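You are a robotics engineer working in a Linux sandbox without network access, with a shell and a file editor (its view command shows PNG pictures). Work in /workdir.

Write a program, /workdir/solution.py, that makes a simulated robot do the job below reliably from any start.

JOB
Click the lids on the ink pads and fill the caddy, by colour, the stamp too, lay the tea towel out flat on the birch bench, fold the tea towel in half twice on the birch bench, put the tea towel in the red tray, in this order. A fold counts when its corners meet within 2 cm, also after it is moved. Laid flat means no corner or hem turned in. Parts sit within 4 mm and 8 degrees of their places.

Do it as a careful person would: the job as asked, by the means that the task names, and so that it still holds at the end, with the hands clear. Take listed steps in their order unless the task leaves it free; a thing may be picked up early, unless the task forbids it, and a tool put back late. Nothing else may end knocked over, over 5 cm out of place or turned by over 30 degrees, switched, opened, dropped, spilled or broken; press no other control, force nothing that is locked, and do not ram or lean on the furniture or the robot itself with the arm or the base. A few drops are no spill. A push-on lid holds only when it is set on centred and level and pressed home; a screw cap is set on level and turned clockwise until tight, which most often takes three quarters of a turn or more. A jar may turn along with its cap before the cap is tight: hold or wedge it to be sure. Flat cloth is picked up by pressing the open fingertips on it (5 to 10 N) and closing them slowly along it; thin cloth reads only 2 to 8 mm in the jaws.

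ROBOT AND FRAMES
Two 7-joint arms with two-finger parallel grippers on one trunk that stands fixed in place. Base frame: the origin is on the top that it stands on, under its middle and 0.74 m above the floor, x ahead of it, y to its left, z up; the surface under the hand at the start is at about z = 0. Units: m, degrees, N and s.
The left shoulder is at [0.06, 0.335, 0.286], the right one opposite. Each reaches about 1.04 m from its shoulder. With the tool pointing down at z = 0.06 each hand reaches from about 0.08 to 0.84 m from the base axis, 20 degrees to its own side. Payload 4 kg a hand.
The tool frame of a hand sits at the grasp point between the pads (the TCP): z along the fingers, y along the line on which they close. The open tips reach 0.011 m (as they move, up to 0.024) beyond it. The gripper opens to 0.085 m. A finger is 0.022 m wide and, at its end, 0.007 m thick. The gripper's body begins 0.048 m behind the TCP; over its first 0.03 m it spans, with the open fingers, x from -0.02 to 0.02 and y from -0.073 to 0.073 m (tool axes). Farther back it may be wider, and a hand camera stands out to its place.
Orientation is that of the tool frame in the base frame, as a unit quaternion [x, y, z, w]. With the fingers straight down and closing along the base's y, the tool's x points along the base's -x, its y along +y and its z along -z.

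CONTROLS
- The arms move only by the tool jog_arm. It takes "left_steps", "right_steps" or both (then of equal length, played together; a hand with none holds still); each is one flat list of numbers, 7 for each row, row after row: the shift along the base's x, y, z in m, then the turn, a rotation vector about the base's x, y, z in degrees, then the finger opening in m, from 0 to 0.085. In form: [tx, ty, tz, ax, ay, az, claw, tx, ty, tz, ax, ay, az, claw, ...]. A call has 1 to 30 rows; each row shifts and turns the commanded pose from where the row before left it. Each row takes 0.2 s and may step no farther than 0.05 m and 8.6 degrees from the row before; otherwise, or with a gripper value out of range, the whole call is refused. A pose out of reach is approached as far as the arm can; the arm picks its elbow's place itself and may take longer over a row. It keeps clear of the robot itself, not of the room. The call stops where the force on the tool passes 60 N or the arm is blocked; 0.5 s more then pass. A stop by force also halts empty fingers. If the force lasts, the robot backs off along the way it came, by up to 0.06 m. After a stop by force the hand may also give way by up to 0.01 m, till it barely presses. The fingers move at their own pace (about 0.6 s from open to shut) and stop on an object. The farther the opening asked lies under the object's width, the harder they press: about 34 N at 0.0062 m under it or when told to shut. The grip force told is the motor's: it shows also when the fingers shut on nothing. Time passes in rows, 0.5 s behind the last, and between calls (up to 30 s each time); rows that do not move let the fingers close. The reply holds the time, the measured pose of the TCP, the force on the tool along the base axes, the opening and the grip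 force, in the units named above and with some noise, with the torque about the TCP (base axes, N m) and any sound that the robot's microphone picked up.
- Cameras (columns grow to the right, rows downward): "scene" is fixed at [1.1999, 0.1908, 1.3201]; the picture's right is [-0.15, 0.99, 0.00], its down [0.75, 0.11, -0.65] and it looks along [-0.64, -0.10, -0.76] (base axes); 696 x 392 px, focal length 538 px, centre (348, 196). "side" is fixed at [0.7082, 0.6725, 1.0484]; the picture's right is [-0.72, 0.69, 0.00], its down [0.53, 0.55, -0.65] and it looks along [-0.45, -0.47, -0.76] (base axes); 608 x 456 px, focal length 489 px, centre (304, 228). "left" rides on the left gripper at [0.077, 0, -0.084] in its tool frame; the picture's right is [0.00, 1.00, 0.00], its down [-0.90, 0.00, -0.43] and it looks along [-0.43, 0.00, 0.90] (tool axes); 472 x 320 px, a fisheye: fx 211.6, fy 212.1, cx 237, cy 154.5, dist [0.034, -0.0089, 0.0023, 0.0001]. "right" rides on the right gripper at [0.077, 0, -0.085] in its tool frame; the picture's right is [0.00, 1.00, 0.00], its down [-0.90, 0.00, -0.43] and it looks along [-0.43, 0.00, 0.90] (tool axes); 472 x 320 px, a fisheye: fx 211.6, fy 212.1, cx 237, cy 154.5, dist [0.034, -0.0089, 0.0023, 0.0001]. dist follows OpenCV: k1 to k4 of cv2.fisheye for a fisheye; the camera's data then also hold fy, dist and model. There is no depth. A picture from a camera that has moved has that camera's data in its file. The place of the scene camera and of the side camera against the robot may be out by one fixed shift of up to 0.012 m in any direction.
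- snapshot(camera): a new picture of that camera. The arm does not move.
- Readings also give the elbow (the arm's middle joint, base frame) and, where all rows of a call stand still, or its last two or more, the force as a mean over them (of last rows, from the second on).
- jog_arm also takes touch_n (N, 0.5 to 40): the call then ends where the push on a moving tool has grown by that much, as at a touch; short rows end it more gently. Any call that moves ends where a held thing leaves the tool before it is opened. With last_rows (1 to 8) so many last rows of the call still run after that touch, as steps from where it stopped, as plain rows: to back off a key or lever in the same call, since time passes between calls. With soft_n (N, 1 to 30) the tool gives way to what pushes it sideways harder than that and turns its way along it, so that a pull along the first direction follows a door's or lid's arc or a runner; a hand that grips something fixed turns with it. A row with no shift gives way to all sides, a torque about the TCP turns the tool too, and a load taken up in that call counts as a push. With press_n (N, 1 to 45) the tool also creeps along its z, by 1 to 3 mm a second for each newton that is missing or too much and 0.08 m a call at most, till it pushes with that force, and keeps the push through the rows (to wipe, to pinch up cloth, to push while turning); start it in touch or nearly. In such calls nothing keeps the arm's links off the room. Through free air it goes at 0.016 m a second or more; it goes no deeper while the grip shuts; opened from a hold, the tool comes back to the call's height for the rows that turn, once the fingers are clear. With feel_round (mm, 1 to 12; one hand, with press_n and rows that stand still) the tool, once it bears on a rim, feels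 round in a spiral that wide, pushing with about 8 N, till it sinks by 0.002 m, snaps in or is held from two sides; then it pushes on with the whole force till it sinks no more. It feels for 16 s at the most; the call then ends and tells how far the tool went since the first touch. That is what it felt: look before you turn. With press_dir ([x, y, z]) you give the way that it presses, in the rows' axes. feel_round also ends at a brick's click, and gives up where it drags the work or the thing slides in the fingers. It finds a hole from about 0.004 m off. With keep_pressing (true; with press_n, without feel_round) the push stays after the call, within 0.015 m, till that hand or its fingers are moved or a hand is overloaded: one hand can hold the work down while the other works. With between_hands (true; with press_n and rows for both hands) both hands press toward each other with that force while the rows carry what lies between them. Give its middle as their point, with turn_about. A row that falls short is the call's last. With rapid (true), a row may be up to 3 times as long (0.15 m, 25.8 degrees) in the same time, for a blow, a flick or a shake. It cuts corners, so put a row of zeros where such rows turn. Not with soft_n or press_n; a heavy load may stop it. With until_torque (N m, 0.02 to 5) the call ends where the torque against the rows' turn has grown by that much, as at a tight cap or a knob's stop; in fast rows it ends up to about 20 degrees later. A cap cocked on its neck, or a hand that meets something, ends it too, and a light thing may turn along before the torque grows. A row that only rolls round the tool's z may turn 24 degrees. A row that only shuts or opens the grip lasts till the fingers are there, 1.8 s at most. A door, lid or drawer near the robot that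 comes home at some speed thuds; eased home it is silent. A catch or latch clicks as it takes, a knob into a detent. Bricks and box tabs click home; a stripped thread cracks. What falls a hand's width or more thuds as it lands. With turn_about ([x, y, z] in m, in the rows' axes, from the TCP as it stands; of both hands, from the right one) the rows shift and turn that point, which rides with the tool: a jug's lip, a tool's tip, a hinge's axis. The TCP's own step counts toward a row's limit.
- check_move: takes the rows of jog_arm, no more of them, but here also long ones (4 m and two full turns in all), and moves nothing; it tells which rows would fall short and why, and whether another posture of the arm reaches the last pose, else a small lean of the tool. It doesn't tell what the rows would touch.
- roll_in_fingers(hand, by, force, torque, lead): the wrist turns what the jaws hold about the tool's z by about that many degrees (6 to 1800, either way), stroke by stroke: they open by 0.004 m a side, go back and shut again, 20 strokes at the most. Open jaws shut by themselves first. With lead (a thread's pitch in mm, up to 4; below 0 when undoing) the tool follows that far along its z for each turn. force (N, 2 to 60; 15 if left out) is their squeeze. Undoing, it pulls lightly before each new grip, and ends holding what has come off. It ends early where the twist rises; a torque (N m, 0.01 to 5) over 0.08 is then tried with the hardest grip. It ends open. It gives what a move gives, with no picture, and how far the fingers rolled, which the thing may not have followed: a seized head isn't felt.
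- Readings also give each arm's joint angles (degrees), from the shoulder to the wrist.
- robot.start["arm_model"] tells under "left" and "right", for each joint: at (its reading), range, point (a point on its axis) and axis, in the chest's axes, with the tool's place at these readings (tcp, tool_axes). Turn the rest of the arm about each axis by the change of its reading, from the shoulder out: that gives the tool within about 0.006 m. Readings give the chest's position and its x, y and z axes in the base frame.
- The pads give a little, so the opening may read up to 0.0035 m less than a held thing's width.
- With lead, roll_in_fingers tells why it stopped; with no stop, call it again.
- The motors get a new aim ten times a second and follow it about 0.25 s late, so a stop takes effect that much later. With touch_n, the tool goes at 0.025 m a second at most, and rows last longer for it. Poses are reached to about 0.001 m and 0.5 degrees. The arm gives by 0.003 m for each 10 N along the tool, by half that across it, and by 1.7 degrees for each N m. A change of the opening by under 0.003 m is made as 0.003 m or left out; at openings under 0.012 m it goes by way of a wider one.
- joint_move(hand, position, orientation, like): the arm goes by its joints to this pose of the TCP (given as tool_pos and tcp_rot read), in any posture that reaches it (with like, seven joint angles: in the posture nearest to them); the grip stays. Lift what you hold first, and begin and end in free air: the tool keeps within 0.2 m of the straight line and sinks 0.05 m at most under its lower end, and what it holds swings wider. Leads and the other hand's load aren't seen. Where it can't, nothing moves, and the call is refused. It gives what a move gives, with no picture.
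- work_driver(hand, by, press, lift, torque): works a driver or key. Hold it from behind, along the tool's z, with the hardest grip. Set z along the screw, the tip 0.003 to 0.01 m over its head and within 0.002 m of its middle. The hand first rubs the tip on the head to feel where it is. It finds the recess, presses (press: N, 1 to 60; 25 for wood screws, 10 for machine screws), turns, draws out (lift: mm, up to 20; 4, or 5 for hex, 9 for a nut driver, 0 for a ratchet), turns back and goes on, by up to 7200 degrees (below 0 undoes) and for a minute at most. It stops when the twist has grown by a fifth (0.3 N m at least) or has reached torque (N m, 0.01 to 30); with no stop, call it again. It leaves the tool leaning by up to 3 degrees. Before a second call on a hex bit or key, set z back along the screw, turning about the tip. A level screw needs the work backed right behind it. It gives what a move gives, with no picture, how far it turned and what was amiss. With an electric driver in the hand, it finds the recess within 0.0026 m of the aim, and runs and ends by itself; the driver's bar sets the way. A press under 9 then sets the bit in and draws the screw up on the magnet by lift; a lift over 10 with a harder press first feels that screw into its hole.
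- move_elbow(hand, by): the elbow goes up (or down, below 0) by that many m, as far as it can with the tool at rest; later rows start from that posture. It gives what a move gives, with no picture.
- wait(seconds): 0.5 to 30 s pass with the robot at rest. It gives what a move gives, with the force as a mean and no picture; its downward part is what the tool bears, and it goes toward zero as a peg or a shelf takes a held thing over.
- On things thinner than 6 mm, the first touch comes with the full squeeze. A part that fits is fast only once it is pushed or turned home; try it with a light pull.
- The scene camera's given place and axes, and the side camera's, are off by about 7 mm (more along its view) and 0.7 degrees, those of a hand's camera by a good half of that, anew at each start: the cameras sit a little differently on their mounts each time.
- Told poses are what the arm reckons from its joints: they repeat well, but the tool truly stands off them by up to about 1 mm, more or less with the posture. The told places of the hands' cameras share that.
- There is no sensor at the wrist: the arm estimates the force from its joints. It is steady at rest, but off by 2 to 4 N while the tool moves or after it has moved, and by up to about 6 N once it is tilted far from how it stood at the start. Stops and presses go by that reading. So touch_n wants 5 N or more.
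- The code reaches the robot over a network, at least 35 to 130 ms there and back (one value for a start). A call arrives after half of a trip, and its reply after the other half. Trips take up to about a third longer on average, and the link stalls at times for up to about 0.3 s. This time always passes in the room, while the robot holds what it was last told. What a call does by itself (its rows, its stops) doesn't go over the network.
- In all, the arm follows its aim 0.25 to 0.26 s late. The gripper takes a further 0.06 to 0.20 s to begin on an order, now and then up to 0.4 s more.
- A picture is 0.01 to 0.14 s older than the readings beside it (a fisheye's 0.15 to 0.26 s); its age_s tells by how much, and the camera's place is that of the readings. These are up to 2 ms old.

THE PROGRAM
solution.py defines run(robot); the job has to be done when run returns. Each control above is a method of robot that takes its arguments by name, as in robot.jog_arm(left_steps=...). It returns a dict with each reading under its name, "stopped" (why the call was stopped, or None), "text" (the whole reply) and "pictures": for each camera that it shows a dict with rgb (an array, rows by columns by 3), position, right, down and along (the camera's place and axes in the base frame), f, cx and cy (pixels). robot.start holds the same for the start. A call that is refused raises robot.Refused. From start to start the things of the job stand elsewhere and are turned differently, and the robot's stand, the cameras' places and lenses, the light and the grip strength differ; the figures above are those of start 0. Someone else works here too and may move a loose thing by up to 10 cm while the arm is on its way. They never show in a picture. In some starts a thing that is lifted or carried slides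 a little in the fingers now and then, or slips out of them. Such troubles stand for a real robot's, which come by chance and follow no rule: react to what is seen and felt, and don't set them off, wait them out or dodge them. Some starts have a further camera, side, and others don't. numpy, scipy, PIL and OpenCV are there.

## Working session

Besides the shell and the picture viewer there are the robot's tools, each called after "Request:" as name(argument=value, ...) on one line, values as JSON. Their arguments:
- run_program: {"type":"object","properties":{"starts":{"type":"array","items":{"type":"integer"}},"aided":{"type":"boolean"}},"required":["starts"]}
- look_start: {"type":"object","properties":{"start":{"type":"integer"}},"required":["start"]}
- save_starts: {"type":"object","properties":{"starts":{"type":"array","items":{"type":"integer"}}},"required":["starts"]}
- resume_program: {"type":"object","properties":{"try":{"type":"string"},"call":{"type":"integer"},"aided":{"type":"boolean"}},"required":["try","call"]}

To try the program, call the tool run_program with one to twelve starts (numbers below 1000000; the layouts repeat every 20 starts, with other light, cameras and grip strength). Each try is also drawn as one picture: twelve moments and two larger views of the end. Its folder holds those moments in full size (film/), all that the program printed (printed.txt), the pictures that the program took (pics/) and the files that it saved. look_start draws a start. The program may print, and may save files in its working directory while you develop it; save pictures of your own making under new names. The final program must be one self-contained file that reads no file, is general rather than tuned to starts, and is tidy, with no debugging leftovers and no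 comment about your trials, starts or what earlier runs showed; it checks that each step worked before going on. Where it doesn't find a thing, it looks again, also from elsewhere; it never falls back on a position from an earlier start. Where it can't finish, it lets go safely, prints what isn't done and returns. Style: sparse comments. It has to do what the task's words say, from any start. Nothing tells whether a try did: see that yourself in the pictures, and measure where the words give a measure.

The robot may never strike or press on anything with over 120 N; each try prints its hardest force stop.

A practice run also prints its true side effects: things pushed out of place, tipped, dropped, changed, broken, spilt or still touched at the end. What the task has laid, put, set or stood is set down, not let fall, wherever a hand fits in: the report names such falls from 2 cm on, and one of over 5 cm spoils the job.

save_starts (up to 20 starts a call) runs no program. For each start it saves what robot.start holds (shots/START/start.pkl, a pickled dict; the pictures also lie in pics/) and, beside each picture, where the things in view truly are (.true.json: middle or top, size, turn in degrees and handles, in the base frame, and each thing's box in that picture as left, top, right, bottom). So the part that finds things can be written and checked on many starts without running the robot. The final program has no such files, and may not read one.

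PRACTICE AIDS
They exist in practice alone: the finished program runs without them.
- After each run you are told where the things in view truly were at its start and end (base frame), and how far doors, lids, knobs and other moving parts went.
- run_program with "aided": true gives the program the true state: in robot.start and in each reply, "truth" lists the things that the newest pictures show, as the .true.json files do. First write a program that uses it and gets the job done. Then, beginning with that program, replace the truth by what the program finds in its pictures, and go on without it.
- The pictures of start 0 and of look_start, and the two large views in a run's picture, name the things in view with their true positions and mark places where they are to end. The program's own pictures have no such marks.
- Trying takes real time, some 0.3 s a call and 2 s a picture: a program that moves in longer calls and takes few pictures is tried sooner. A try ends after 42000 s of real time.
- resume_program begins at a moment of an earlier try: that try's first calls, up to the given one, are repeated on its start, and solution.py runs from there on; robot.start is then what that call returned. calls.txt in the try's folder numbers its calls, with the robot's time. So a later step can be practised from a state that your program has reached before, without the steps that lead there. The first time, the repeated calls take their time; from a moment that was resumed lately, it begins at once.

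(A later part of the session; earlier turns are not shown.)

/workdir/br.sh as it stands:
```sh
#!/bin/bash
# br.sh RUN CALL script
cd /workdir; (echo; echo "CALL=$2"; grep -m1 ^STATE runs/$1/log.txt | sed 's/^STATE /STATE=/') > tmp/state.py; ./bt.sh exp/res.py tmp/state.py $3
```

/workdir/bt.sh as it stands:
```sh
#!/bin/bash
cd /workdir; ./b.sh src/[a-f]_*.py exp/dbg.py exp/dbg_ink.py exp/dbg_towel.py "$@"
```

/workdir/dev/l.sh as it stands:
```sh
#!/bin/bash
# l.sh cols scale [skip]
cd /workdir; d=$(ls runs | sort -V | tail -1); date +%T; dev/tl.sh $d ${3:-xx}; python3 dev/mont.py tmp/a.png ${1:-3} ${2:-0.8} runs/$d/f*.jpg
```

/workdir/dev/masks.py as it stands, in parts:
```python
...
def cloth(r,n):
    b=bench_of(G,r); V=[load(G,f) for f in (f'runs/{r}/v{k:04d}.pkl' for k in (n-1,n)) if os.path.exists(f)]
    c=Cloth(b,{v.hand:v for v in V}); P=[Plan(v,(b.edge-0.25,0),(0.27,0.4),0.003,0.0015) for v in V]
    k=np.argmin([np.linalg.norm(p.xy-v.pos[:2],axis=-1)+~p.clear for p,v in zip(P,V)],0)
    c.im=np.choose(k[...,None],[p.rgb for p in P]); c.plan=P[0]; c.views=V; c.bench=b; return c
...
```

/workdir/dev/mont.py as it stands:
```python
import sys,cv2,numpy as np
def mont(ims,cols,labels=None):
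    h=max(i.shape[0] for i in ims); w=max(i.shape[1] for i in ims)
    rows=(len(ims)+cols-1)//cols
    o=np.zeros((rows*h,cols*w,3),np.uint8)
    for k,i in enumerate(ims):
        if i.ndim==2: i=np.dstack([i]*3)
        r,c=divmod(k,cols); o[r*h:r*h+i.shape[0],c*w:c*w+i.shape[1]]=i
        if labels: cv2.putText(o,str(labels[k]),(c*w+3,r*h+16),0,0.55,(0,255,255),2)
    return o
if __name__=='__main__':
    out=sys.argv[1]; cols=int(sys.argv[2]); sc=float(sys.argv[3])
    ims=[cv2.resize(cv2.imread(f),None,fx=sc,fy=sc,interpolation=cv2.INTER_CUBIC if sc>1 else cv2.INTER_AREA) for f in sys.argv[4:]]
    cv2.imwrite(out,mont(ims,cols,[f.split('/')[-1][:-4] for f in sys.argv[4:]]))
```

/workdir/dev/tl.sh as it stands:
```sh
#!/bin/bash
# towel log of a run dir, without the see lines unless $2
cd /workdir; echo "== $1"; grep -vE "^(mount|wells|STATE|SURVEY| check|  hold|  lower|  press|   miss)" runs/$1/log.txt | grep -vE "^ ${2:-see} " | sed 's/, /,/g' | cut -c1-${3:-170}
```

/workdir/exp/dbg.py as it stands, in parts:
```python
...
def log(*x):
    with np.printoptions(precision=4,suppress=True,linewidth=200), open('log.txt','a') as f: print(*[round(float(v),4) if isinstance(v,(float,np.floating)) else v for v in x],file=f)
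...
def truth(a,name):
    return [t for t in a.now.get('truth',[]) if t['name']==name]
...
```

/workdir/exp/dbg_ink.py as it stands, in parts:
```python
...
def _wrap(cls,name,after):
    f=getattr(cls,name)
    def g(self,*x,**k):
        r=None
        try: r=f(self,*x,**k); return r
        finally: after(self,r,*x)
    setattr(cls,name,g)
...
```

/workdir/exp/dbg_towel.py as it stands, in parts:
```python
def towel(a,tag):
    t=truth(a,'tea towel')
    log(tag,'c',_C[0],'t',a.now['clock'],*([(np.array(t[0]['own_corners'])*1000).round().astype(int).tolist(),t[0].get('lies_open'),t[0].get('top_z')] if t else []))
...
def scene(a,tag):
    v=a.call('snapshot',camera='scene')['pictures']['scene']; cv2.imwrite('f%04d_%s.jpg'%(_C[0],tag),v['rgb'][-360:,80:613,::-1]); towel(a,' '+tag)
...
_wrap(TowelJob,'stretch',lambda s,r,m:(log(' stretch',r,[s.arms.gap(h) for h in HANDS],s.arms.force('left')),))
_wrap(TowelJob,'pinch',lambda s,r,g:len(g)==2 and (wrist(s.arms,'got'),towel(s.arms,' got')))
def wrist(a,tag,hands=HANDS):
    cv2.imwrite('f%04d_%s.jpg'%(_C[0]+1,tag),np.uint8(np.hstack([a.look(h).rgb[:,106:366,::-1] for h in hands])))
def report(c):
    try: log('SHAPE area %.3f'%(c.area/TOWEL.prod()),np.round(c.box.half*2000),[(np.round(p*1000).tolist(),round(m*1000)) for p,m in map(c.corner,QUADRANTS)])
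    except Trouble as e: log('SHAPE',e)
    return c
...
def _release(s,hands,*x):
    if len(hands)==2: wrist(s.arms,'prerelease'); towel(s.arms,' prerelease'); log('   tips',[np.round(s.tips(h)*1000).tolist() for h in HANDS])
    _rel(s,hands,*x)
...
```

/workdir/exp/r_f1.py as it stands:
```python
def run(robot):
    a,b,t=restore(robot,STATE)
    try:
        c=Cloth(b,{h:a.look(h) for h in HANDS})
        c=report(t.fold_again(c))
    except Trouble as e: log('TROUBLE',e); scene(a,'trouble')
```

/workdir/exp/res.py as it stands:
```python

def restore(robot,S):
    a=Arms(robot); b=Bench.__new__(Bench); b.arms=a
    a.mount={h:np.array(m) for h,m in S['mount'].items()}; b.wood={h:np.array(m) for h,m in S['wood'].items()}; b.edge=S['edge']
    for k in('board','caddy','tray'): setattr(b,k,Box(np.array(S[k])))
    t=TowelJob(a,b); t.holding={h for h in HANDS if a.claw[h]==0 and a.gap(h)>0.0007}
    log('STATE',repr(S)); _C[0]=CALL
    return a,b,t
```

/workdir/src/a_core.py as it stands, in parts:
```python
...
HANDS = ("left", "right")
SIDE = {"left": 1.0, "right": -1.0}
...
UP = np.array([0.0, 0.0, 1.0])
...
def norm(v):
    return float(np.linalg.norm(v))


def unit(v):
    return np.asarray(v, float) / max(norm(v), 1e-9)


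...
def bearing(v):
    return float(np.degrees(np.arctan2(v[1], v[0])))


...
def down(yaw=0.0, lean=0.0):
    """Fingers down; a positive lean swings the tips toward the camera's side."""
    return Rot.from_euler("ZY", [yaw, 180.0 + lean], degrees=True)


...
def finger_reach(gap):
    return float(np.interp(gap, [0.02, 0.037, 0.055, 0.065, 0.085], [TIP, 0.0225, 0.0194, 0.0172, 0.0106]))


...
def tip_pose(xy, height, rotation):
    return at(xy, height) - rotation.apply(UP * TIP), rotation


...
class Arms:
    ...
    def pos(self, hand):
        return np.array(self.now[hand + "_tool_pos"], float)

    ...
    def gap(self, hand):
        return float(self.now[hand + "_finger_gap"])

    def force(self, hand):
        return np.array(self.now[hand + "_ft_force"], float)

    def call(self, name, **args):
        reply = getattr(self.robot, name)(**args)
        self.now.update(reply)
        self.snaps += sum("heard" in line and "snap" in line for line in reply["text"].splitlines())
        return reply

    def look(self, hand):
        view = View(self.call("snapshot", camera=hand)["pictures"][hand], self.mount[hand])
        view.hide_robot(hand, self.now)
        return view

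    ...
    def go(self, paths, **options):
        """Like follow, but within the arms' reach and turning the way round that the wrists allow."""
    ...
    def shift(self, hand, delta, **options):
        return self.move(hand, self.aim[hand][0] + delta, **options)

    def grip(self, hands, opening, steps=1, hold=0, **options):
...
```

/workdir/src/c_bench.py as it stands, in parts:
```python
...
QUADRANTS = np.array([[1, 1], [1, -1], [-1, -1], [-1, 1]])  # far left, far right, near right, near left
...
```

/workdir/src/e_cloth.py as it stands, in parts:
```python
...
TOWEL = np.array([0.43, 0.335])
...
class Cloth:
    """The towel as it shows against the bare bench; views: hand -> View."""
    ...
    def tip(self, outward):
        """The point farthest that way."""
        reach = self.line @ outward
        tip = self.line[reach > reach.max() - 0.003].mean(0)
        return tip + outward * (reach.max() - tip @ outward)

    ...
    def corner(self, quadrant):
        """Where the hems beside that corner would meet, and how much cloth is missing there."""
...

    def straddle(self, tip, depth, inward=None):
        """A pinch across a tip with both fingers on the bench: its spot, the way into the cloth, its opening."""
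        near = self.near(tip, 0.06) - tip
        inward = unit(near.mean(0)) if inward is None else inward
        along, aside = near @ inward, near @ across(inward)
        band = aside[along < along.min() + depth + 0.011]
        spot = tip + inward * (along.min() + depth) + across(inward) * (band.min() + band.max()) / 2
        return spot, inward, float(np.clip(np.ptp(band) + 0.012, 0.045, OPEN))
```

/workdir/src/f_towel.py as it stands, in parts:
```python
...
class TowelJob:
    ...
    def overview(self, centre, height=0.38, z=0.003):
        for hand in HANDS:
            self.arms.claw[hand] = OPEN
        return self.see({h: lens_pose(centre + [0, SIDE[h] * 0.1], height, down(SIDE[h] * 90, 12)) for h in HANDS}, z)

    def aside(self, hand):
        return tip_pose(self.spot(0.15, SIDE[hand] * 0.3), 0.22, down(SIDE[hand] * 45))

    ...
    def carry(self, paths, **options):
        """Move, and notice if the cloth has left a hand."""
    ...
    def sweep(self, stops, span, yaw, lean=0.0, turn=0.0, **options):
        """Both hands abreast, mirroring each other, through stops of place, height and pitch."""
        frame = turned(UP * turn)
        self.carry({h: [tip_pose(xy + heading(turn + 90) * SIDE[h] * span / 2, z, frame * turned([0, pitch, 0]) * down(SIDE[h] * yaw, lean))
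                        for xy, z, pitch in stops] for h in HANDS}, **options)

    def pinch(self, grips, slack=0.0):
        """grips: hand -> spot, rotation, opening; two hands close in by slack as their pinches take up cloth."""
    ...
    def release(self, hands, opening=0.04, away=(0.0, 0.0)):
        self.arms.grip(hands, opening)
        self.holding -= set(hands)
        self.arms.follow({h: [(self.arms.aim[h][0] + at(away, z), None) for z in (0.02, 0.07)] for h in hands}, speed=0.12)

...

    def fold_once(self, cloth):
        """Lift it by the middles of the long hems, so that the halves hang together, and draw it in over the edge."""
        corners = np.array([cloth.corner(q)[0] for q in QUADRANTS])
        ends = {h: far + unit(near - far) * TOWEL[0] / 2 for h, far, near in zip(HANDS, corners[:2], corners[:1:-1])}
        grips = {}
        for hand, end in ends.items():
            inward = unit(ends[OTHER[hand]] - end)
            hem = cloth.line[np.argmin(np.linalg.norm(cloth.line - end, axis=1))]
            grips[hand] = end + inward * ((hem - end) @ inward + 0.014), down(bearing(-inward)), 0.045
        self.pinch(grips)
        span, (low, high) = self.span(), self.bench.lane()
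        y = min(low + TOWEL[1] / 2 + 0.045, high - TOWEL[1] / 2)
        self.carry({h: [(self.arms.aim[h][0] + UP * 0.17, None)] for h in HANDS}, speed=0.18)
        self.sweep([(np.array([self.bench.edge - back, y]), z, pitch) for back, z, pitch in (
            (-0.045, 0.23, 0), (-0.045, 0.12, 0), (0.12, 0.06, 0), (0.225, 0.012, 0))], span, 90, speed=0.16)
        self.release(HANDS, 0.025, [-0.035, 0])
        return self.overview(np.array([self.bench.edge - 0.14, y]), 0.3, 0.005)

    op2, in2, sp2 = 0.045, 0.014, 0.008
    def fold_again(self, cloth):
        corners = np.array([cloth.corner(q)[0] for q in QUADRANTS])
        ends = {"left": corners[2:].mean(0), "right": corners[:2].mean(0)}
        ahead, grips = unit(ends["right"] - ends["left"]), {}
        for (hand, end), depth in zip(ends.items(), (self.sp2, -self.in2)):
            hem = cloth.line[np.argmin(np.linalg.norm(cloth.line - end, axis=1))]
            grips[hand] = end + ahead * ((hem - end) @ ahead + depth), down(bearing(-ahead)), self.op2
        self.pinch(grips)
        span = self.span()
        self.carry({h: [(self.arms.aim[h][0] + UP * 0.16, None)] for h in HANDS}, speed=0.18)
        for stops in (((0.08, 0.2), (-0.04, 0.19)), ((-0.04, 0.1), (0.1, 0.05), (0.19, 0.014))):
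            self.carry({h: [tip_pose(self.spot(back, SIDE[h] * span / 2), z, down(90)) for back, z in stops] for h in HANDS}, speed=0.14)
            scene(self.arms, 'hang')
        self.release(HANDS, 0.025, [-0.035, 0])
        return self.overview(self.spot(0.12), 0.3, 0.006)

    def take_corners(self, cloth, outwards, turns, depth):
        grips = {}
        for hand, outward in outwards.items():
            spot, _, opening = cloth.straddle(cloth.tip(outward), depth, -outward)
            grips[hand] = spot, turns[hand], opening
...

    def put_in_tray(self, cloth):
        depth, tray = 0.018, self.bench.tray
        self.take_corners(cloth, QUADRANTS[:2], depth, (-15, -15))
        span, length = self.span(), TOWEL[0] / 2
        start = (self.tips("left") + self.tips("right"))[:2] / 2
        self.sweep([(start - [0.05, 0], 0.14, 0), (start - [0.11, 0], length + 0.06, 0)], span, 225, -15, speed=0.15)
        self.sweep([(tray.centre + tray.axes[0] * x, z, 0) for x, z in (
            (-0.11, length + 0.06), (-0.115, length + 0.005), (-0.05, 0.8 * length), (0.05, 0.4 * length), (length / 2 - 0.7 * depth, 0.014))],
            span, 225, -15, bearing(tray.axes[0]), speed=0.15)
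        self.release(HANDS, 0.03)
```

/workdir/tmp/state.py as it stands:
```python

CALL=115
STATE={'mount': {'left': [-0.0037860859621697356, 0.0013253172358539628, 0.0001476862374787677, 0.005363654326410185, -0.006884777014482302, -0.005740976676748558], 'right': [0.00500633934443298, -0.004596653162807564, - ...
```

Request:
resume_program(try="027_start11", call=115, aided=true)

```text
start 11: the program ran to its end; ended at 223 s after 8 calls; force stops 0; side effects: none; picture: runs/028_start11/film.png
truly, at the start (base frame, m): round ink pad middle [0.345, -0.393, 0.02], turned -172.0 degrees; round ink pad middle [0.408, -0.196, 0.018], turned -162.0 degrees; round ink pad middle [0.484, -0.315, 0.02], turned 90.0 degrees; round ink pad middle [0.357, -0.264, 0.02], turned 3.0 degrees; star stamp middle [0.418, -0.315, 0.031], turned 90.0 degrees; ink pad lid middle [0.505, -0.206, 0.014], turned 121.0 degrees; ink pad lid middle [0.418, -0.387, 0.014], turned -90.0 degrees; ink pad lid middle [0.352, -0.315, 0.014], turned -90.0 degrees; ink pad lid middle [0.482, -0.43, 0.013], turned 125.0 degrees; tea towel middle [0.352, 0.021, 0.022], its own corners [[0.455, 0.097, 0.001], [0.362, 0.045, 0.001], [0.251, 0.071, 0.001], [0.42, -0.04, 0.001]], 20% lying open; birch bench top [0.165, 0.03, 0.0], turned 90.0 degrees; towel tray top [0.353, 0.378, 0.004], turned 84.0 degrees; ink board middle [0.36, -0.315, 0.003], turned 90.0 degrees; ink caddy middle [0.258, -0.315, 0.013], turned 90.0 degrees; red tray middle [0.353, 0.378, 0.018], turned 84.0 degrees
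truly, at the end (base frame, m): round ink pad middle [0.345, -0.393, 0.02], turned -172.0 degrees; round ink pad middle [0.408, -0.196, 0.018], turned -162.0 degrees; round ink pad middle [0.484, -0.315, 0.02], turned 90.0 degrees; round ink pad middle [0.357, -0.264, 0.02], turned 3.0 degrees; star stamp middle [0.418, -0.315, 0.031], turned 90.0 degrees; ink pad lid middle [0.505, -0.203, 0.014], turned 122.0 degrees; ink pad lid middle [0.418, -0.387, 0.014], turned -90.0 degrees; ink pad lid middle [0.352, -0.315, 0.014], turned -90.0 degrees; ink pad lid middle [0.482, -0.43, 0.013], turned 125.0 degrees; tea towel middle [0.423, 0.011, 0.002], its own corners [[0.526, -0.164, 0.003], [0.526, 0.171, 0.002], [0.52, 0.185, 0.001], [0.523, -0.153, 0.001]], 50% lying open; birch bench top [0.165, 0.03, 0.0], turned 90.0 degrees; towel tray top [0.353, 0.378, 0.004], turned 84.0 degrees; ink board middle [0.36, -0.315, 0.003], turned 90.0 degrees; red tray middle [0.353, 0.378, 0.018], turned 84.0 degrees; ink caddy middle [0.258, -0.315, 0.013], turned 90.0 degrees
```

```bash
cd /workdir && dev/l.sh 3 0.8
```

```text
08:15:46
== 028_start11
 see c 117 t 215.0 [[526,-164,3],[526,171,2],[520,185,1],[523,-153,1]] 0.5 0.015
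   !! 118 219.7 jog_arm ['left hand out of reach,approached as far as the arm can: row 11 (row 11: the arm would meet the other arm; short by 0.01 m and 4.0 degrees)']
 elbow 119 l 0.02 [0.14 0.13 0.65] [0.15 0.14 0.65] 1.1
 elbow 120 r 0.02 [ 0.25 -0.09  0.57] [ 0.28 -0.14  0.59] 1.6
 pinch c 120 [('l',[322.0,10.0],180,45,0.0452),('r',[515.0,10.0],180,45,0.0447)]
 got c 122 t 222.4 [[526,-164,3],[526,171,2],[520,185,1],[523,-153,1]] 0.5 0.015
TROUBLE a hand did not get to its place
 trouble c 123 t 222.4 [[526,-164,3],[526,171,2],[520,185,1],[523,-153,1]] 0.5 0.015
```

View /workdir/tmp/a.png

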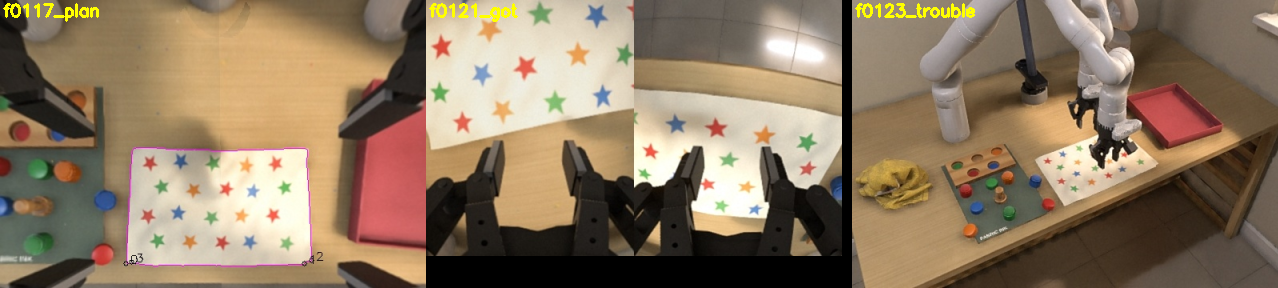

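```bash
cd /workdir && python3 - <<'E'
p='src/f_towel.py'; s=open(p).read()
s=s.replace("down(bearing(-ahead)), self.op2\n        self.pinch(grips)","""down(bearing(-ahead), SIDE[hand] * 10), self.op2
        self.carry({h: [tip_pose(spot - SIDE[h] * (ahead * 0.03 - [0, 0.05]), 0.1, r)] for h, (spot, r, _) in grips.items()})
        self.pinch(grips)""")
s=s.replace("z, down(90)) for back, z in stops]","z, down(90, SIDE[h] * 10)) for back, z in stops]")
open(p,'w').write(s)
E
./br.sh 027_start11 115 exp/r_f1.py
```

```text
(no output)
```

Request:
resume_program(try="027_start11", call=115, aided=true)

```text
start 11: the program ran to its end; ended at 256 s after 26 calls; force stops 0; side effects: none; picture: runs/029_start11/film.png
truly, at the start (base frame, m): round ink pad middle [0.345, -0.393, 0.02], turned -172.0 degrees; round ink pad middle [0.408, -0.196, 0.018], turned -162.0 degrees; round ink pad middle [0.484, -0.315, 0.02], turned 90.0 degrees; round ink pad middle [0.357, -0.264, 0.02], turned 3.0 degrees; star stamp middle [0.418, -0.315, 0.031], turned 90.0 degrees; ink pad lid middle [0.505, -0.206, 0.014], turned 121.0 degrees; ink pad lid middle [0.418, -0.387, 0.014], turned -90.0 degrees; ink pad lid middle [0.352, -0.315, 0.014], turned -90.0 degrees; ink pad lid middle [0.482, -0.43, 0.013], turned 125.0 degrees; tea towel middle [0.352, 0.021, 0.022], its own corners [[0.455, 0.097, 0.001], [0.362, 0.045, 0.001], [0.251, 0.071, 0.001], [0.42, -0.04, 0.001]], 20% lying open; birch bench top [0.165, 0.03, 0.0], turned 90.0 degrees; towel tray top [0.353, 0.378, 0.004], turned 84.0 degrees; ink board middle [0.36, -0.315, 0.003], turned 90.0 degrees; ink caddy middle [0.258, -0.315, 0.013], turned 90.0 degrees; red tray middle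 [0.353, 0.378, 0.018], turned 84.0 degrees
truly, at the end (base frame, m): round ink pad middle [0.345, -0.393, 0.02], turned -172.0 degrees; round ink pad middle [0.408, -0.196, 0.018], turned -162.0 degrees; round ink pad middle [0.484, -0.315, 0.02], turned 90.0 degrees; round ink pad middle [0.357, -0.264, 0.02], turned 3.0 degrees; star stamp middle [0.418, -0.315, 0.031], turned 90.0 degrees; ink pad lid middle [0.505, -0.203, 0.014], turned 122.0 degrees; ink pad lid middle [0.418, -0.387, 0.014], turned -90.0 degrees; ink pad lid middle [0.352, -0.315, 0.014], turned -90.0 degrees; ink pad lid middle [0.482, -0.43, 0.013], turned 125.0 degrees; tea towel middle [0.449, 0.026, 0.01], its own corners [[0.506, -0.109, 0.001], [0.509, -0.107, 0.002], [0.576, 0.047, 0.001], [0.482, -0.009, 0.001]], 30% lying open; birch bench top [0.165, 0.03, 0.0], turned 90.0 degrees; towel tray top [0.353, 0.378, 0.004], turned 84.0 degrees; ink board middle [0.36, -0.315, 0.003], turned 90.0 degrees; ink caddy middle [0.258, -0.315, 0.013], turned 90.0 degrees; red tray middle [0.353, 0.378, 0.018], turned 84.0 degrees
```

```bash
cd /workdir && dev/l.sh 3 0.8
```

```text
08:19:23
== 029_start11
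 see c 117 t 215.0 [[526,-164,3],[526,171,2],[520,185,1],[523,-153,1]] 0.5 0.015
 elbow 119 l 0.02 [0.06 0.16 0.67] [0.08 0.17 0.68] 1.1
 elbow 120 r 0.041 [ 0.3  -0.07  0.51] [ 0.33 -0.14  0.55] 1.9
 elbow 122 l 0.02 [0.1  0.12 0.65] [0.13 0.14 0.65] 1.3
 pinch c 126 [('l',[322.0,10.0],180,45,0.0032),('r',[515.0,10.0],180,45,0.0023)]
 got c 128 t 235.1 [[528,-139,5],[522,156,2],[515,174,1],[522,-141,3]] 0.45 0.048
 elbow 131 r 0.02 [ 0.29 -0.17  0.6 ] [ 0.3  -0.23  0.61] 1.7
 hang c 132 t 243.0 [[579,-108,37],[592,-107,39],[542,0,5],[489,1,4]] 0.12 0.203
 hang c 134 t 247.2 [[506,-108,1],[509,-107,2],[576,48,1],[482,-9,1]] 0.28 0.036
 prerelease c 136 t 247.2 [[506,-108,1],[509,-107,2],[576,48,1],[482,-9,1]] 0.28 0.036
   tips [[362.0,95.0,12.0],[362.0,-95.0,15.0]]
 see c 141 t 255.6 [[506,-109,1],[509,-107,2],[576,47,1],[482,-9,1]] 0.3 0.035
SHAPE area 0.297 [209. 256.] [([492.0,143.0],1),([507.0,-107.0],-16),([344.0,-115.0],2),([349.0,98.0],-3)]
```

View /workdir/tmp/a.png

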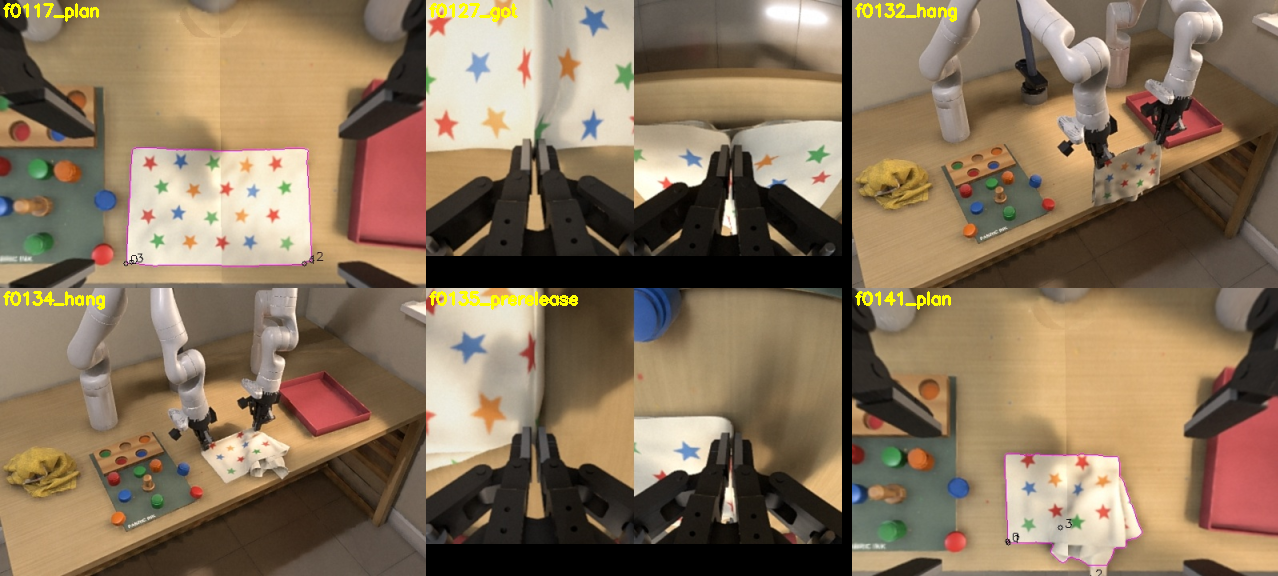

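```bash
cd /workdir && grep -n "def pinch" -A14 exp/lib4.py | cut -c1-200; cat > exp/r_p2.py <<'E'
def C(a):
    a.call('snapshot',camera='scene'); return np.array(truth(a,'tea towel')[0]['own_corners'])*1000
def run(robot):
    a,b,t=restore(robot,STATE); h='right'
    a.go({'left':[t.aside('left')]})
    for op,press,n,depth in ((0.045,7,8,0.014),(0.045,20,1,0.014),(0.045,3,4,0.014),(0.045,20,8,0.014),(0.045,7,1,0.014),(0.045,7,1,0.004),(0.06,7,1,0.014)):
        c0=C(a); spot=np.array([c0[:,0].mean()/1000+0.004-depth,0.01]); a.claw[h]=op
        a.go({h:[tip_pose(spot,0.03,down(180))]}); a.go({h:[tip_pose(spot,0.004,down(180))]},speed=0.08)
        a.grip(h,op,hold=5,press_n=press); z=a.pos(h)[2]-finger_reach(op); F=a.force(h)[2]
        a.grip(h,0,steps=n,hold=2,press_n=press); c1=C(a); g=a.gap(h)
        a.grip(h,op,steps=n,hold=1,press_n=press); a.shift(h,UP*0.035); c2=C(a)
        log(op,press,n,depth,'z',z,F,'gap',g,'dy',(c1-c0)[:,1],'back',(c2-c0)[:,1],truth(a,'tea towel')[0]['top_z'])
E
./br.sh 027_start11 115 exp/r_p2.py
```

```text
23:def pinch2(a,S,opening=0.06):
24-    for h in S: a.claw[h]=opening
25-    goto(a,{h:(p,0.05,y,l) for h,(p,y,l) in S.items()})
26-    a.follow({h:[epose(h,p,0.006,y,l)] for h,(p,y,l) in S.items()},speed=0.08)
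27-    Z=[0]*6
28-    a.rows({h:np.array([Z+[opening]]*5+[Z+[0]]*2) for h in S},press_n=7)
29-    for h in S: a.claw[h]=0; brief(a,h,'pinch')
30-def bis(p,q,r): return unit(unit(q-p)+unit(r-p))
31-def fold(a,J,depth,end_lean,endz,tag,opening=0.06,flipcam=()):
32-    # J: hand -> corner, inward u, target, inward v
33-    S={h:(c+u*depth,yaw_for(h,bearing(-u if h in flipcam else u)),0) for h,(c,u,t,v) in J.items()}
34-    pinch2(a,S,opening)
35-    P={}
36-    for h,(c,u,t,v) in J.items():
37-        s0=c+u*(depth+0.011); s1=t+v*(depth+0.011); D=norm(s1-s0); y0=S[h][1]; dy=wrap(bearing(-v)-bearing(u)); sg=-1 if h in flipcam else 1
```

Request:
resume_program(try="027_start11", call=115, aided=true)

```text
start 11: the program ran to its end; ended at 313 s after 65 calls; force stops 0; side effects: none; picture: runs/030_start11/film.png
truly, at the start (base frame, m): round ink pad middle [0.345, -0.393, 0.02], turned -172.0 degrees; round ink pad middle [0.408, -0.196, 0.018], turned -162.0 degrees; round ink pad middle [0.484, -0.315, 0.02], turned 90.0 degrees; round ink pad middle [0.357, -0.264, 0.02], turned 3.0 degrees; star stamp middle [0.418, -0.315, 0.031], turned 90.0 degrees; ink pad lid middle [0.505, -0.206, 0.014], turned 121.0 degrees; ink pad lid middle [0.418, -0.387, 0.014], turned -90.0 degrees; ink pad lid middle [0.352, -0.315, 0.014], turned -90.0 degrees; ink pad lid middle [0.482, -0.43, 0.013], turned 125.0 degrees; tea towel middle [0.352, 0.021, 0.022], its own corners [[0.455, 0.097, 0.001], [0.362, 0.045, 0.001], [0.251, 0.071, 0.001], [0.42, -0.04, 0.001]], 20% lying open; birch bench top [0.165, 0.03, 0.0], turned 90.0 degrees; towel tray top [0.353, 0.378, 0.004], turned 84.0 degrees; ink board middle [0.36, -0.315, 0.003], turned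 90.0 degrees; ink caddy middle [0.258, -0.315, 0.013], turned 90.0 degrees; red tray middle [0.353, 0.378, 0.018], turned 84.0 degrees
truly, at the end (base frame, m): round ink pad middle [0.345, -0.393, 0.02], turned -172.0 degrees; round ink pad middle [0.408, -0.196, 0.018], turned -162.0 degrees; round ink pad middle [0.484, -0.315, 0.02], turned 90.0 degrees; round ink pad middle [0.357, -0.264, 0.02], turned 3.0 degrees; star stamp middle [0.418, -0.315, 0.031], turned 90.0 degrees; ink pad lid middle [0.505, -0.203, 0.014], turned 122.0 degrees; ink pad lid middle [0.418, -0.387, 0.014], turned -90.0 degrees; ink pad lid middle [0.352, -0.315, 0.014], turned -90.0 degrees; ink pad lid middle [0.482, -0.43, 0.013], turned 125.0 degrees; tea towel middle [0.451, 0.018, 0.005], its own corners [[0.577, -0.112, 0.003], [0.558, 0.151, 0.001], [0.544, 0.176, 0.005], [0.567, -0.112, 0.001]], 46% lying open; birch bench top [0.165, 0.03, 0.0], turned 90.0 degrees; towel tray top [0.353, 0.378, 0.004], turned 84.0 degrees; red tray middle [0.353, 0.378, 0.018], turned 84.0 degrees; ink board middle [0.36, -0.315, 0.003], turned 90.0 degrees; ink caddy middle [0.258, -0.315, 0.013], turned 90.0 degrees
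```

```bash
cd /workdir; dev/tl.sh 030_start11
```

```text
== 030_start11
 elbow 119 r 0.051 [ 0.24 -0.02  0.51] [ 0.29 -0.11  0.56] 2.0
0.045 7 8 0.014 z 0.0034 7.9 gap 0.0041 dy [ 22. -18.  -7.   8.] back [ 19. -13.  -3.   5.] 0.018
   !! 134 255.4 jog_arm ['stopped in row 1 (right hand): the held thing left the tool; the commanded pose is now the measured one']
0.045 20 1 0.014 z 0.003 20.6 gap 0.0029 dy [ 9. -1. -1.  8.] back [5. 1. 1. 5.] 0.018
0.045 3 4 0.014 z 0.0039 3.4 gap 0.0041 dy [21. -3. -4. 23.] back [7. 4. 2. 9.] 0.019
   !! 152 281.7 jog_arm ['stopped in row 1 (right hand): the held thing left the tool; the commanded pose is now the measured one']
0.045 20 8 0.014 z 0.0031 20.1 gap 0.0116 dy [20. -7. -6. 20.] back [17. -7. -6. 17.] 0.023
0.045 7 1 0.014 z 0.0037 7.6 gap 0.0096 dy [ 21. -16. -16.  20.] back [ 2. -2. -2.  2.] 0.031
0.045 7 1 0.004 z 0.0029 6.3 gap 0.002 dy [ 22. -11. -10.  22.] back [  2. -12.  -9.   2.] 0.035
0.06 7 1 0.014 z 0.0033 7.4 gap 0.0035 dy [ 30. -16. -16.  29.] back [0. 9. 8. 1.] 0.033
```

```bash
cd /workdir && sed -n '/def fold_once/,/def take_corners/p' exp/f_towel_Q.py; dev/tl.sh 022_start11 xx | head -12
```

```text
== 022_start11
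 see c 100 t 192.1 [[541,-161,1],[518,176,1],[100,158,4],[113,-160,5]] 0.95 0.013
 pinch c 104 [('l',[519.0,7.0],1,45,0.0023),('r',[129.0,0.0],-179,45,0.0023)]
 prerelease c 107 t 209.8 [[536,47,2],[528,49,2],[97,48,5],[98,48,2]] 0.49 0.025
   !! 109 216.9 jog_arm ['right hand out of reach,approached as far as the arm can: row 2 (row 2: joint 4 at its end (1 is at the shoulder); short by 0.01 m and 0.0 degre
 see c 112 t 220.3 [[536,47,3],[527,49,2],[97,49,5],[98,48,2]] 0.5 0.017
SHAPE area 0.501 [438. 178.] [([534.0,50.0],3),([527.0,-113.0],-3),([102.0,-119.0],2),([102.0,47.0],-3)]
 see c 115 t 222.6 [[536,47,3],[527,49,2],[97,49,5],[98,48,2]] 0.5 0.017
 elbow 117 l 0.042 [0.3  0.08 0.53] [0.33 0.17 0.57] 1.8
 pinch c 120 [('l',[520.0,39.0],-135,69,0.0023),('r',[516.0,-98.0],135,67,0.0032)]
 got c 123 t 234.6 [[529,39,37],[528,39,28],[114,59,7],[114,58,2]] 0.46 0.047
 see c 127 t 247.0 [[402,68,122],[403,68,113],[466,63,11],[473,33,3]] 0.26 0.126
```

```bash
cd /workdir && sed -n '/# Folding/,$p' exp/f_towel_Q.py | head -28
```

```text
    # Folding

    def fold_lengthwise(self, cloth):
        """Lift it by the middles of the short hems, so that the halves hang together, and lay it on its side."""
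        corners = np.array([cloth.corner(q)[0] for q in QUADRANTS])
        ends = {"left": corners[:2].mean(0), "right": corners[2:].mean(0)}
        grips = {}
        for hand, end in ends.items():
            inward = unit(ends[OTHER[hand]] - end)
            hem = cloth.line[np.argmin(np.linalg.norm(cloth.line - end, axis=1))]
            grips[hand] = end + inward * ((hem - end) @ inward + 0.014), down(bearing(-inward)), 0.045
        self.pinch(grips)
        span, drop = self.span(), TOWEL[1] / 2
        self.carry({h: [(self.arms.aim[h][0] + UP * drop, None)] for h in HANDS}, speed=0.15)
        self.sweep([(self.spot(0.235, y), z, 0) for y, z in (
            (0.16, drop), (0.11, drop - 0.035), (0.04, drop - 0.055), (-0.04, 0.4 * drop), (-0.1, 0.012))], span, 90, turn=-90, speed=0.13)
        self.release(HANDS, 0.025, [0, -0.035])
        return self.overview(self.spot(0.235))

    def take_far_corners(self, cloth, depth):
        cloth = self.overview(cloth.box.corners()[:2].mean(0) - [0.03, 0], 0.27, 0.006)
        grips = {}
        for hand in HANDS:
            outward = unit(np.array([1, SIDE[hand]]) @ cloth.box.axes)
            spot, _, opening = cloth.straddle(cloth.tip(outward), depth, -outward)
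            grips[hand] = spot, down(bearing(-outward), -15), opening
        self.pinch(grips, slack=1.4 * depth)
```

```bash
cd /workdir && python3 - <<'E'
p='src/f_towel.py'; s=open(p).read()
i=s.index('    def fold_once'); j=s.index('    def put_in_tray')
s=s[:i]+'''    def fold_once(self, cloth):
        """Lift it by the middles of the short hems, so that the halves hang together, and lay it on its side."""
        corners = np.array([cloth.corner(q)[0] for q in QUADRANTS])
        near, far = corners[2:].mean(0), corners[:2].mean(0)
        self.pinch({"left": (cloth.inside(near, far, 0.014), down(bearing(near - far)), 0.045),
                    "right": (cloth.inside(far, near, 0.014), down(bearing(far - near)), 0.045)})
        span, drop = self.span(), TOWEL[1] / 2
        self.carry({h: [(self.arms.aim[h][0] + UP * drop, None)] for h in HANDS}, speed=0.15)
        self.sweep([(self.spot(0.235, y), z, 0) for y, z in (
            (0.16, drop), (0.11, drop - 0.035), (0.04, drop - 0.055), (-0.04, 0.4 * drop), (-0.1, 0.012))], span, 90, turn=90, speed=0.13)
        self.release(HANDS, 0.025, [0, -0.035])
        return self.overview(self.spot(0.235))

    op2, in2, sp2, lift2 = 0.055, 0.014, 0.009, 0.0
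    def fold_again(self, cloth):
        corners = np.array([cloth.corner(q)[0] for q in QUADRANTS])
        hems, crease = corners[[0, 3]].mean(0), corners[[1, 2]].mean(0)
        turns = {"left": down(bearing(crease - hems), -8), "right": down(bearing(hems - crease), -8)}
        self.carry({"left": [tip_pose(hems + [0, 0.06], 0.1, turns["left"])], "right": [tip_pose(crease, 0.1, turns["right"])]})
        self.pinch({"right": (cloth.inside(crease, hems, self.sp2), turns["right"], 0.045)})
        wrist(self.arms, 'spine'); scene(self.arms, 'spine')
        self.pinch({"left": (cloth.inside(hems, crease, self.in2), turns["left"], self.op2)})
        wrist(self.arms, 'both'); towel(self.arms, 'both')
        span, drop = self.span(), TOWEL[0] / 2
        self.carry({h: [(self.arms.aim[h][0] + UP * (drop - 0.02), None)] for h in HANDS}, speed=0.15)
        for stops in (((-0.04, 0.24),), ((-0.04, 0.12), (0.12, 0.06), (0.235, 0.014))):
            self.sweep([(self.spot(back), z, 0) for back, z in stops], span, 270, -8, speed=0.15)
            scene(self.arms, 'hang')
        self.release(HANDS, 0.025, [-0.035, 0])
        return self.overview(self.spot(0.14), 0.3, 0.006)

    def take_corners(self, cloth, outwards, turns, depth):
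        grips = {}
        for hand, outward in outwards.items():
            spot, _, opening = cloth.straddle(cloth.tip(outward), depth, -outward)
            grips[hand] = spot, turns[hand], opening
        self.pinch(grips, slack=self.slack)

'''+s[j:]
open(p,'w').write(s)
p='src/e_cloth.py'; s=open(p).read()
s=s.replace('''    def straddle(''','''    def inside(self, edge, toward, depth):
        """The point so far in from the outline, on the line from edge to toward."""
        inward = unit(toward - edge)
        nearest = self.line[np.argmin(np.linalg.norm(self.line - edge, axis=1))]
        return edge + inward * ((nearest - edge) @ inward + depth)

    def straddle(''')
open(p,'w').write(s)
p='/workdir/exp/dbg_towel.py'; s=open(p).read()
s=s.replace("wrist(s.arms,'prerelease'); towel(s.arms,' prerelease'); ","").replace("_wrap(TowelJob,'pinch',lambda s,r,g:len(g)==2 and (wrist(s.arms,'got'),towel(s.arms,' got')))\n","")
open(p,'w').write(s)
E
cat > exp/r_f1.py <<'E'
def run(robot):
    a,b,t=restore(robot,STATE)
    try:
        c=Cloth(b,{h:a.look(h) for h in HANDS})
        if c.area>0.1: c=report(t.fold_once(c))
        c=report(t.fold_again(c))
    except Trouble as e: log('TROUBLE',e); scene(a,'trouble')
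E
./br.sh 021_start11 98 exp/r_f1.py
```

```text
(no output)
```

Request:
resume_program(try="021_start11", call=98, aided=true)

```text
start 11: the program ran to its end; ended at 261 s after 40 calls; force stops 0; side effects: none; picture: runs/031_start11/film.png
truly, at the start (base frame, m): round ink pad middle [0.345, -0.393, 0.02], turned -172.0 degrees; round ink pad middle [0.408, -0.196, 0.018], turned -162.0 degrees; round ink pad middle [0.484, -0.315, 0.02], turned 90.0 degrees; round ink pad middle [0.357, -0.264, 0.02], turned 3.0 degrees; star stamp middle [0.418, -0.315, 0.031], turned 90.0 degrees; ink pad lid middle [0.505, -0.206, 0.014], turned 121.0 degrees; ink pad lid middle [0.418, -0.387, 0.014], turned -90.0 degrees; ink pad lid middle [0.352, -0.315, 0.014], turned -90.0 degrees; ink pad lid middle [0.482, -0.43, 0.013], turned 125.0 degrees; tea towel middle [0.352, 0.021, 0.022], its own corners [[0.455, 0.097, 0.001], [0.362, 0.045, 0.001], [0.251, 0.071, 0.001], [0.42, -0.04, 0.001]], 20% lying open; birch bench top [0.165, 0.03, 0.0], turned 90.0 degrees; towel tray top [0.353, 0.378, 0.004], turned 84.0 degrees; ink board middle [0.36, -0.315, 0.003], turned 90.0 degrees; ink caddy middle [0.258, -0.315, 0.013], turned 90.0 degrees; red tray middle [0.353, 0.378, 0.018], turned 84.0 degrees
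truly, at the end (base frame, m): round ink pad middle [0.345, -0.393, 0.02], turned -172.0 degrees; round ink pad middle [0.408, -0.196, 0.018], turned -162.0 degrees; round ink pad middle [0.484, -0.315, 0.02], turned 90.0 degrees; round ink pad middle [0.357, -0.264, 0.02], turned 3.0 degrees; star stamp middle [0.418, -0.315, 0.031], turned 90.0 degrees; ink pad lid middle [0.505, -0.203, 0.014], turned 122.0 degrees; ink pad lid middle [0.418, -0.387, 0.014], turned -90.0 degrees; ink pad lid middle [0.352, -0.315, 0.014], turned -90.0 degrees; ink pad lid middle [0.482, -0.43, 0.013], turned 125.0 degrees; tea towel middle [0.415, -0.021, 0.005], its own corners [[0.554, -0.023, 0.001], [0.501, 0.087, 0.001], [0.516, 0.068, 0.001], [0.554, -0.039, 0.001]], 31% lying open; birch bench top [0.165, 0.03, 0.0], turned 90.0 degrees; towel tray top [0.353, 0.378, 0.004], turned 84.0 degrees; ink board middle [0.36, -0.315, 0.003], turned 90.0 degrees; ink caddy middle [0.258, -0.315, 0.013], turned 90.0 degrees; red tray middle [0.353, 0.378, 0.018], turned 84.0 degrees
```

```bash
cd /workdir && dev/l.sh 3 0.8
```

```text
08:37:27
== 031_start11
 see c 100 t 192.1 [[541,-161,1],[518,176,1],[100,158,4],[113,-160,5]] 0.95 0.013
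 pinch c 105 [('l',[128.0,-2.0],-179,45,0.0023),('r',[519.0,7.0],1,45,0.0029)]
   tips [[122.0,-99.0,9.0],[513.0,-100.0,12.0]]
 see c 112 t 220.1 [[537,47,2],[529,50,2],[100,52,6],[99,48,2]] 0.5 0.016
SHAPE area 0.498 [438. 176.] [([537.0,51.0],5),([532.0,-114.0],-4),([102.0,-116.0],1),([100.0,49.0],-3)]
 elbow 114 l 0.02 [0.13 0.19 0.68] [0.14 0.22 0.68] 1.5
 pinch c 118 [('r',[317.0,-95.0],89,45,0.0032)]
 spine c 121 t 233.9 [[532,33,2],[523,36,2],[105,36,7],[105,36,2]] 0.48 0.046
 pinch c 125 [('l',[318.0,47.0],-91,55,0.0104)]
both c 127 t 241.9 [[517,44,3],[502,50,2],[124,50,7],[124,50,2]] 0.45 0.05
 elbow 130 l 0.02 [0.28 0.17 0.6 ] [0.29 0.18 0.61] 1.1
 hang c 131 t 248.4 [[589,-27,-5],[578,77,49],[579,76,39],[570,-15,-4]] 0.08 0.254
 hang c 133 t 252.6 [[554,-23,1],[501,87,1],[516,68,1],[554,-39,1]] 0.29 0.03
   tips [[316.0,70.0,13.0],[315.0,-71.0,13.0]]
 see c 138 t 260.7 [[554,-23,1],[501,87,1],[516,68,1],[554,-39,1]] 0.31 0.03
SHAPE area 0.305 [258. 223.] [([507.0,87.0],6),([498.0,-135.0],-1),([296.0,-79.0],-1),([301.0,83.0],1)]
```

View /workdir/tmp/a.png

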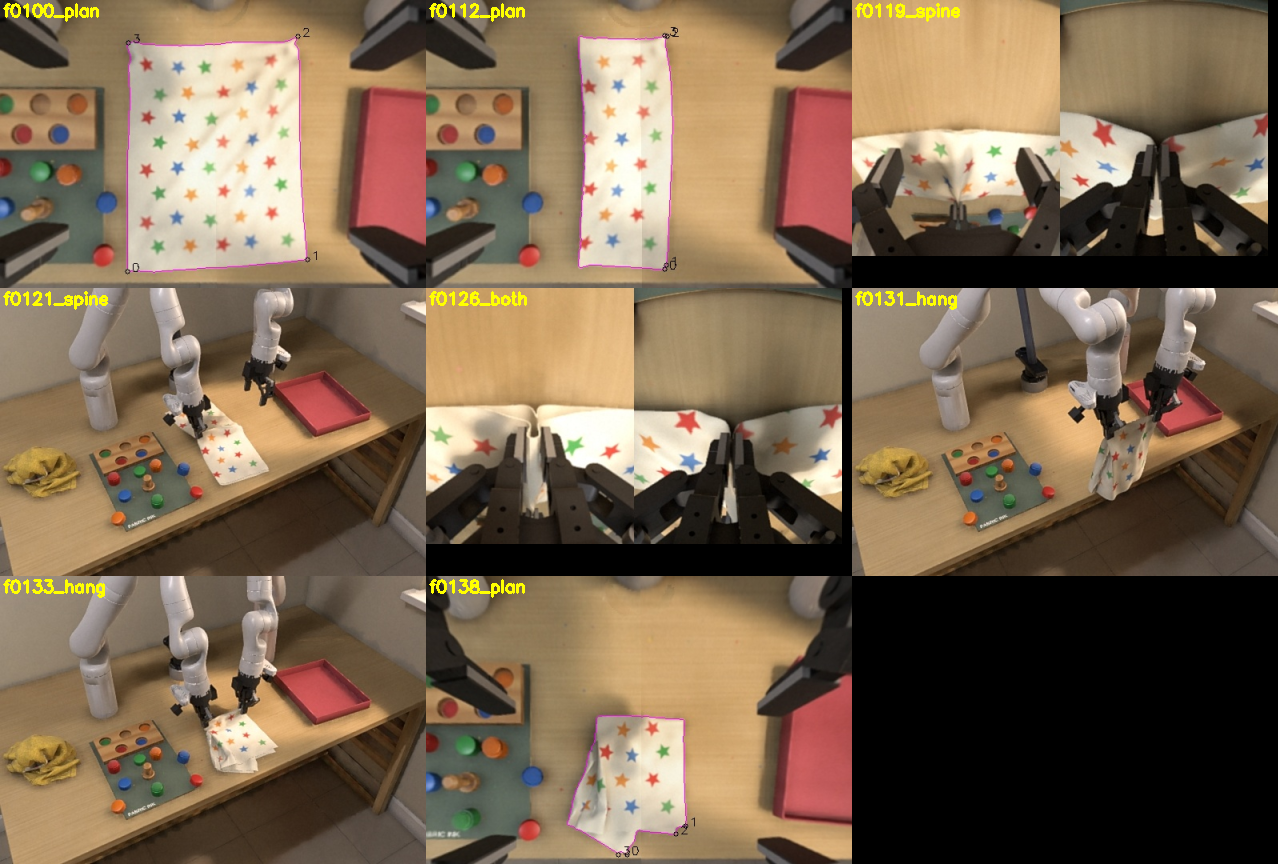

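```bash
cd /workdir && dev/tl.sh 022_start11 xx | tail -n +12; sed -n '/def take_far_corners/,$p' exp/f_towel_Q.py | tail -n +10 | head -24; python3 dev/mont.py tmp/a.png 3 0.8 runs/022_start11/f01{2,3,4,5}*.jpg
```

```text
 see c 127 t 247.0 [[402,68,122],[403,68,113],[466,63,11],[473,33,3]] 0.26 0.126
 prerelease c 129 t 249.6 [[470,51,23],[469,51,14],[467,63,11],[475,33,4]] 0.26 0.032
 see c 134 t 256.4 [[476,46,10],[472,49,7],[469,63,9],[477,24,1]] 0.27 0.031
SHAPE area 0.266 [221. 182.] [([479.0,61.0],9),([455.0,-115.0],8),([252.0,-103.0],5),([258.0,74.0],2)]
 see c 137 t 258.0 [[476,46,10],[472,49,7],[469,63,9],[477,24,1]] 0.27 0.031
 pinch c 141 [('l',[458.0,43.0],-138,85,0.0032),('r',[438.0,-90.0],132,85,0.0043)]
 got c 144 t 270.2 [[468,39,38],[464,37,44],[471,44,35],[482,8,2]] 0.22 0.068
 elbow 147 l 0.028 [0.38 0.31 0.56] [0.35 0.38 0.59] 1.5
 prerelease c 148 t 281.4 [[455,430,19],[451,428,25],[459,435,16],[444,407,6]] 0.21 0.055
 end c 154 t 292.4 [[464,425,20],[466,432,18],[458,433,13],[448,408,7]] 0.23 0.056
    def fold_across(self, cloth):
        """Hang it by the far end, lay the lower half out toward the robot and bring the held end back onto the other."""
        depth = 0.016
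        self.take_far_corners(cloth, depth)
        span = self.span()
        self.sweep([(self.spot(back), z, pitch) for back, z, pitch in (
            (0.1, 0.22, 0), (0.14, 0.44, -10), (-0.045, 0.44, -25), (-0.045, 0.32, -20), (0.37, 0.17, 0), (0.26, 0.18, 0), (0.16, 0.11, -15))],
            span, 225, -15, speed=0.18)
        lower = Cloth(self.bench, {h: self.arms.look(h) for h in HANDS}, 0.005)
        left, right = (lower.tip(heading(SIDE[h] * 40)) for h in HANDS)
        turn = bearing(left - right) - 90
        goal = (left + right) / 2 - heading(turn) * 0.7 * depth
        self.sweep([(goal - heading(turn) * 0.012, 0.045, 0), (goal, 0.014, 0)], span, 225, -15, turn, speed=0.08)
        self.release(HANDS)
        return self.overview(goal - [0.1, 0], 0.3, 0.006)

    def put_in_tray(self, cloth):
        depth, tray = 0.021, self.bench.tray
        self.take_far_corners(cloth, depth)
        span, length = self.span(), TOWEL[0] / 2
        start = (self.tips("left") + self.tips("right"))[:2] / 2
        self.sweep([(start - [0.05, 0], 0.14, 0), (start - [0.11, 0], length + 0.06, 0)], span, 225, -15, speed=0.15)
        self.sweep([(tray.centre + tray.axes[0] * x, z, 0) for x, z in (
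            (-0.11, length + 0.06), (-0.115, length + 0.005), (-0.05, 0.8 * length), (0.05, 0.4 * length), (length / 2 - 0.7 * depth, 0.014))],
```

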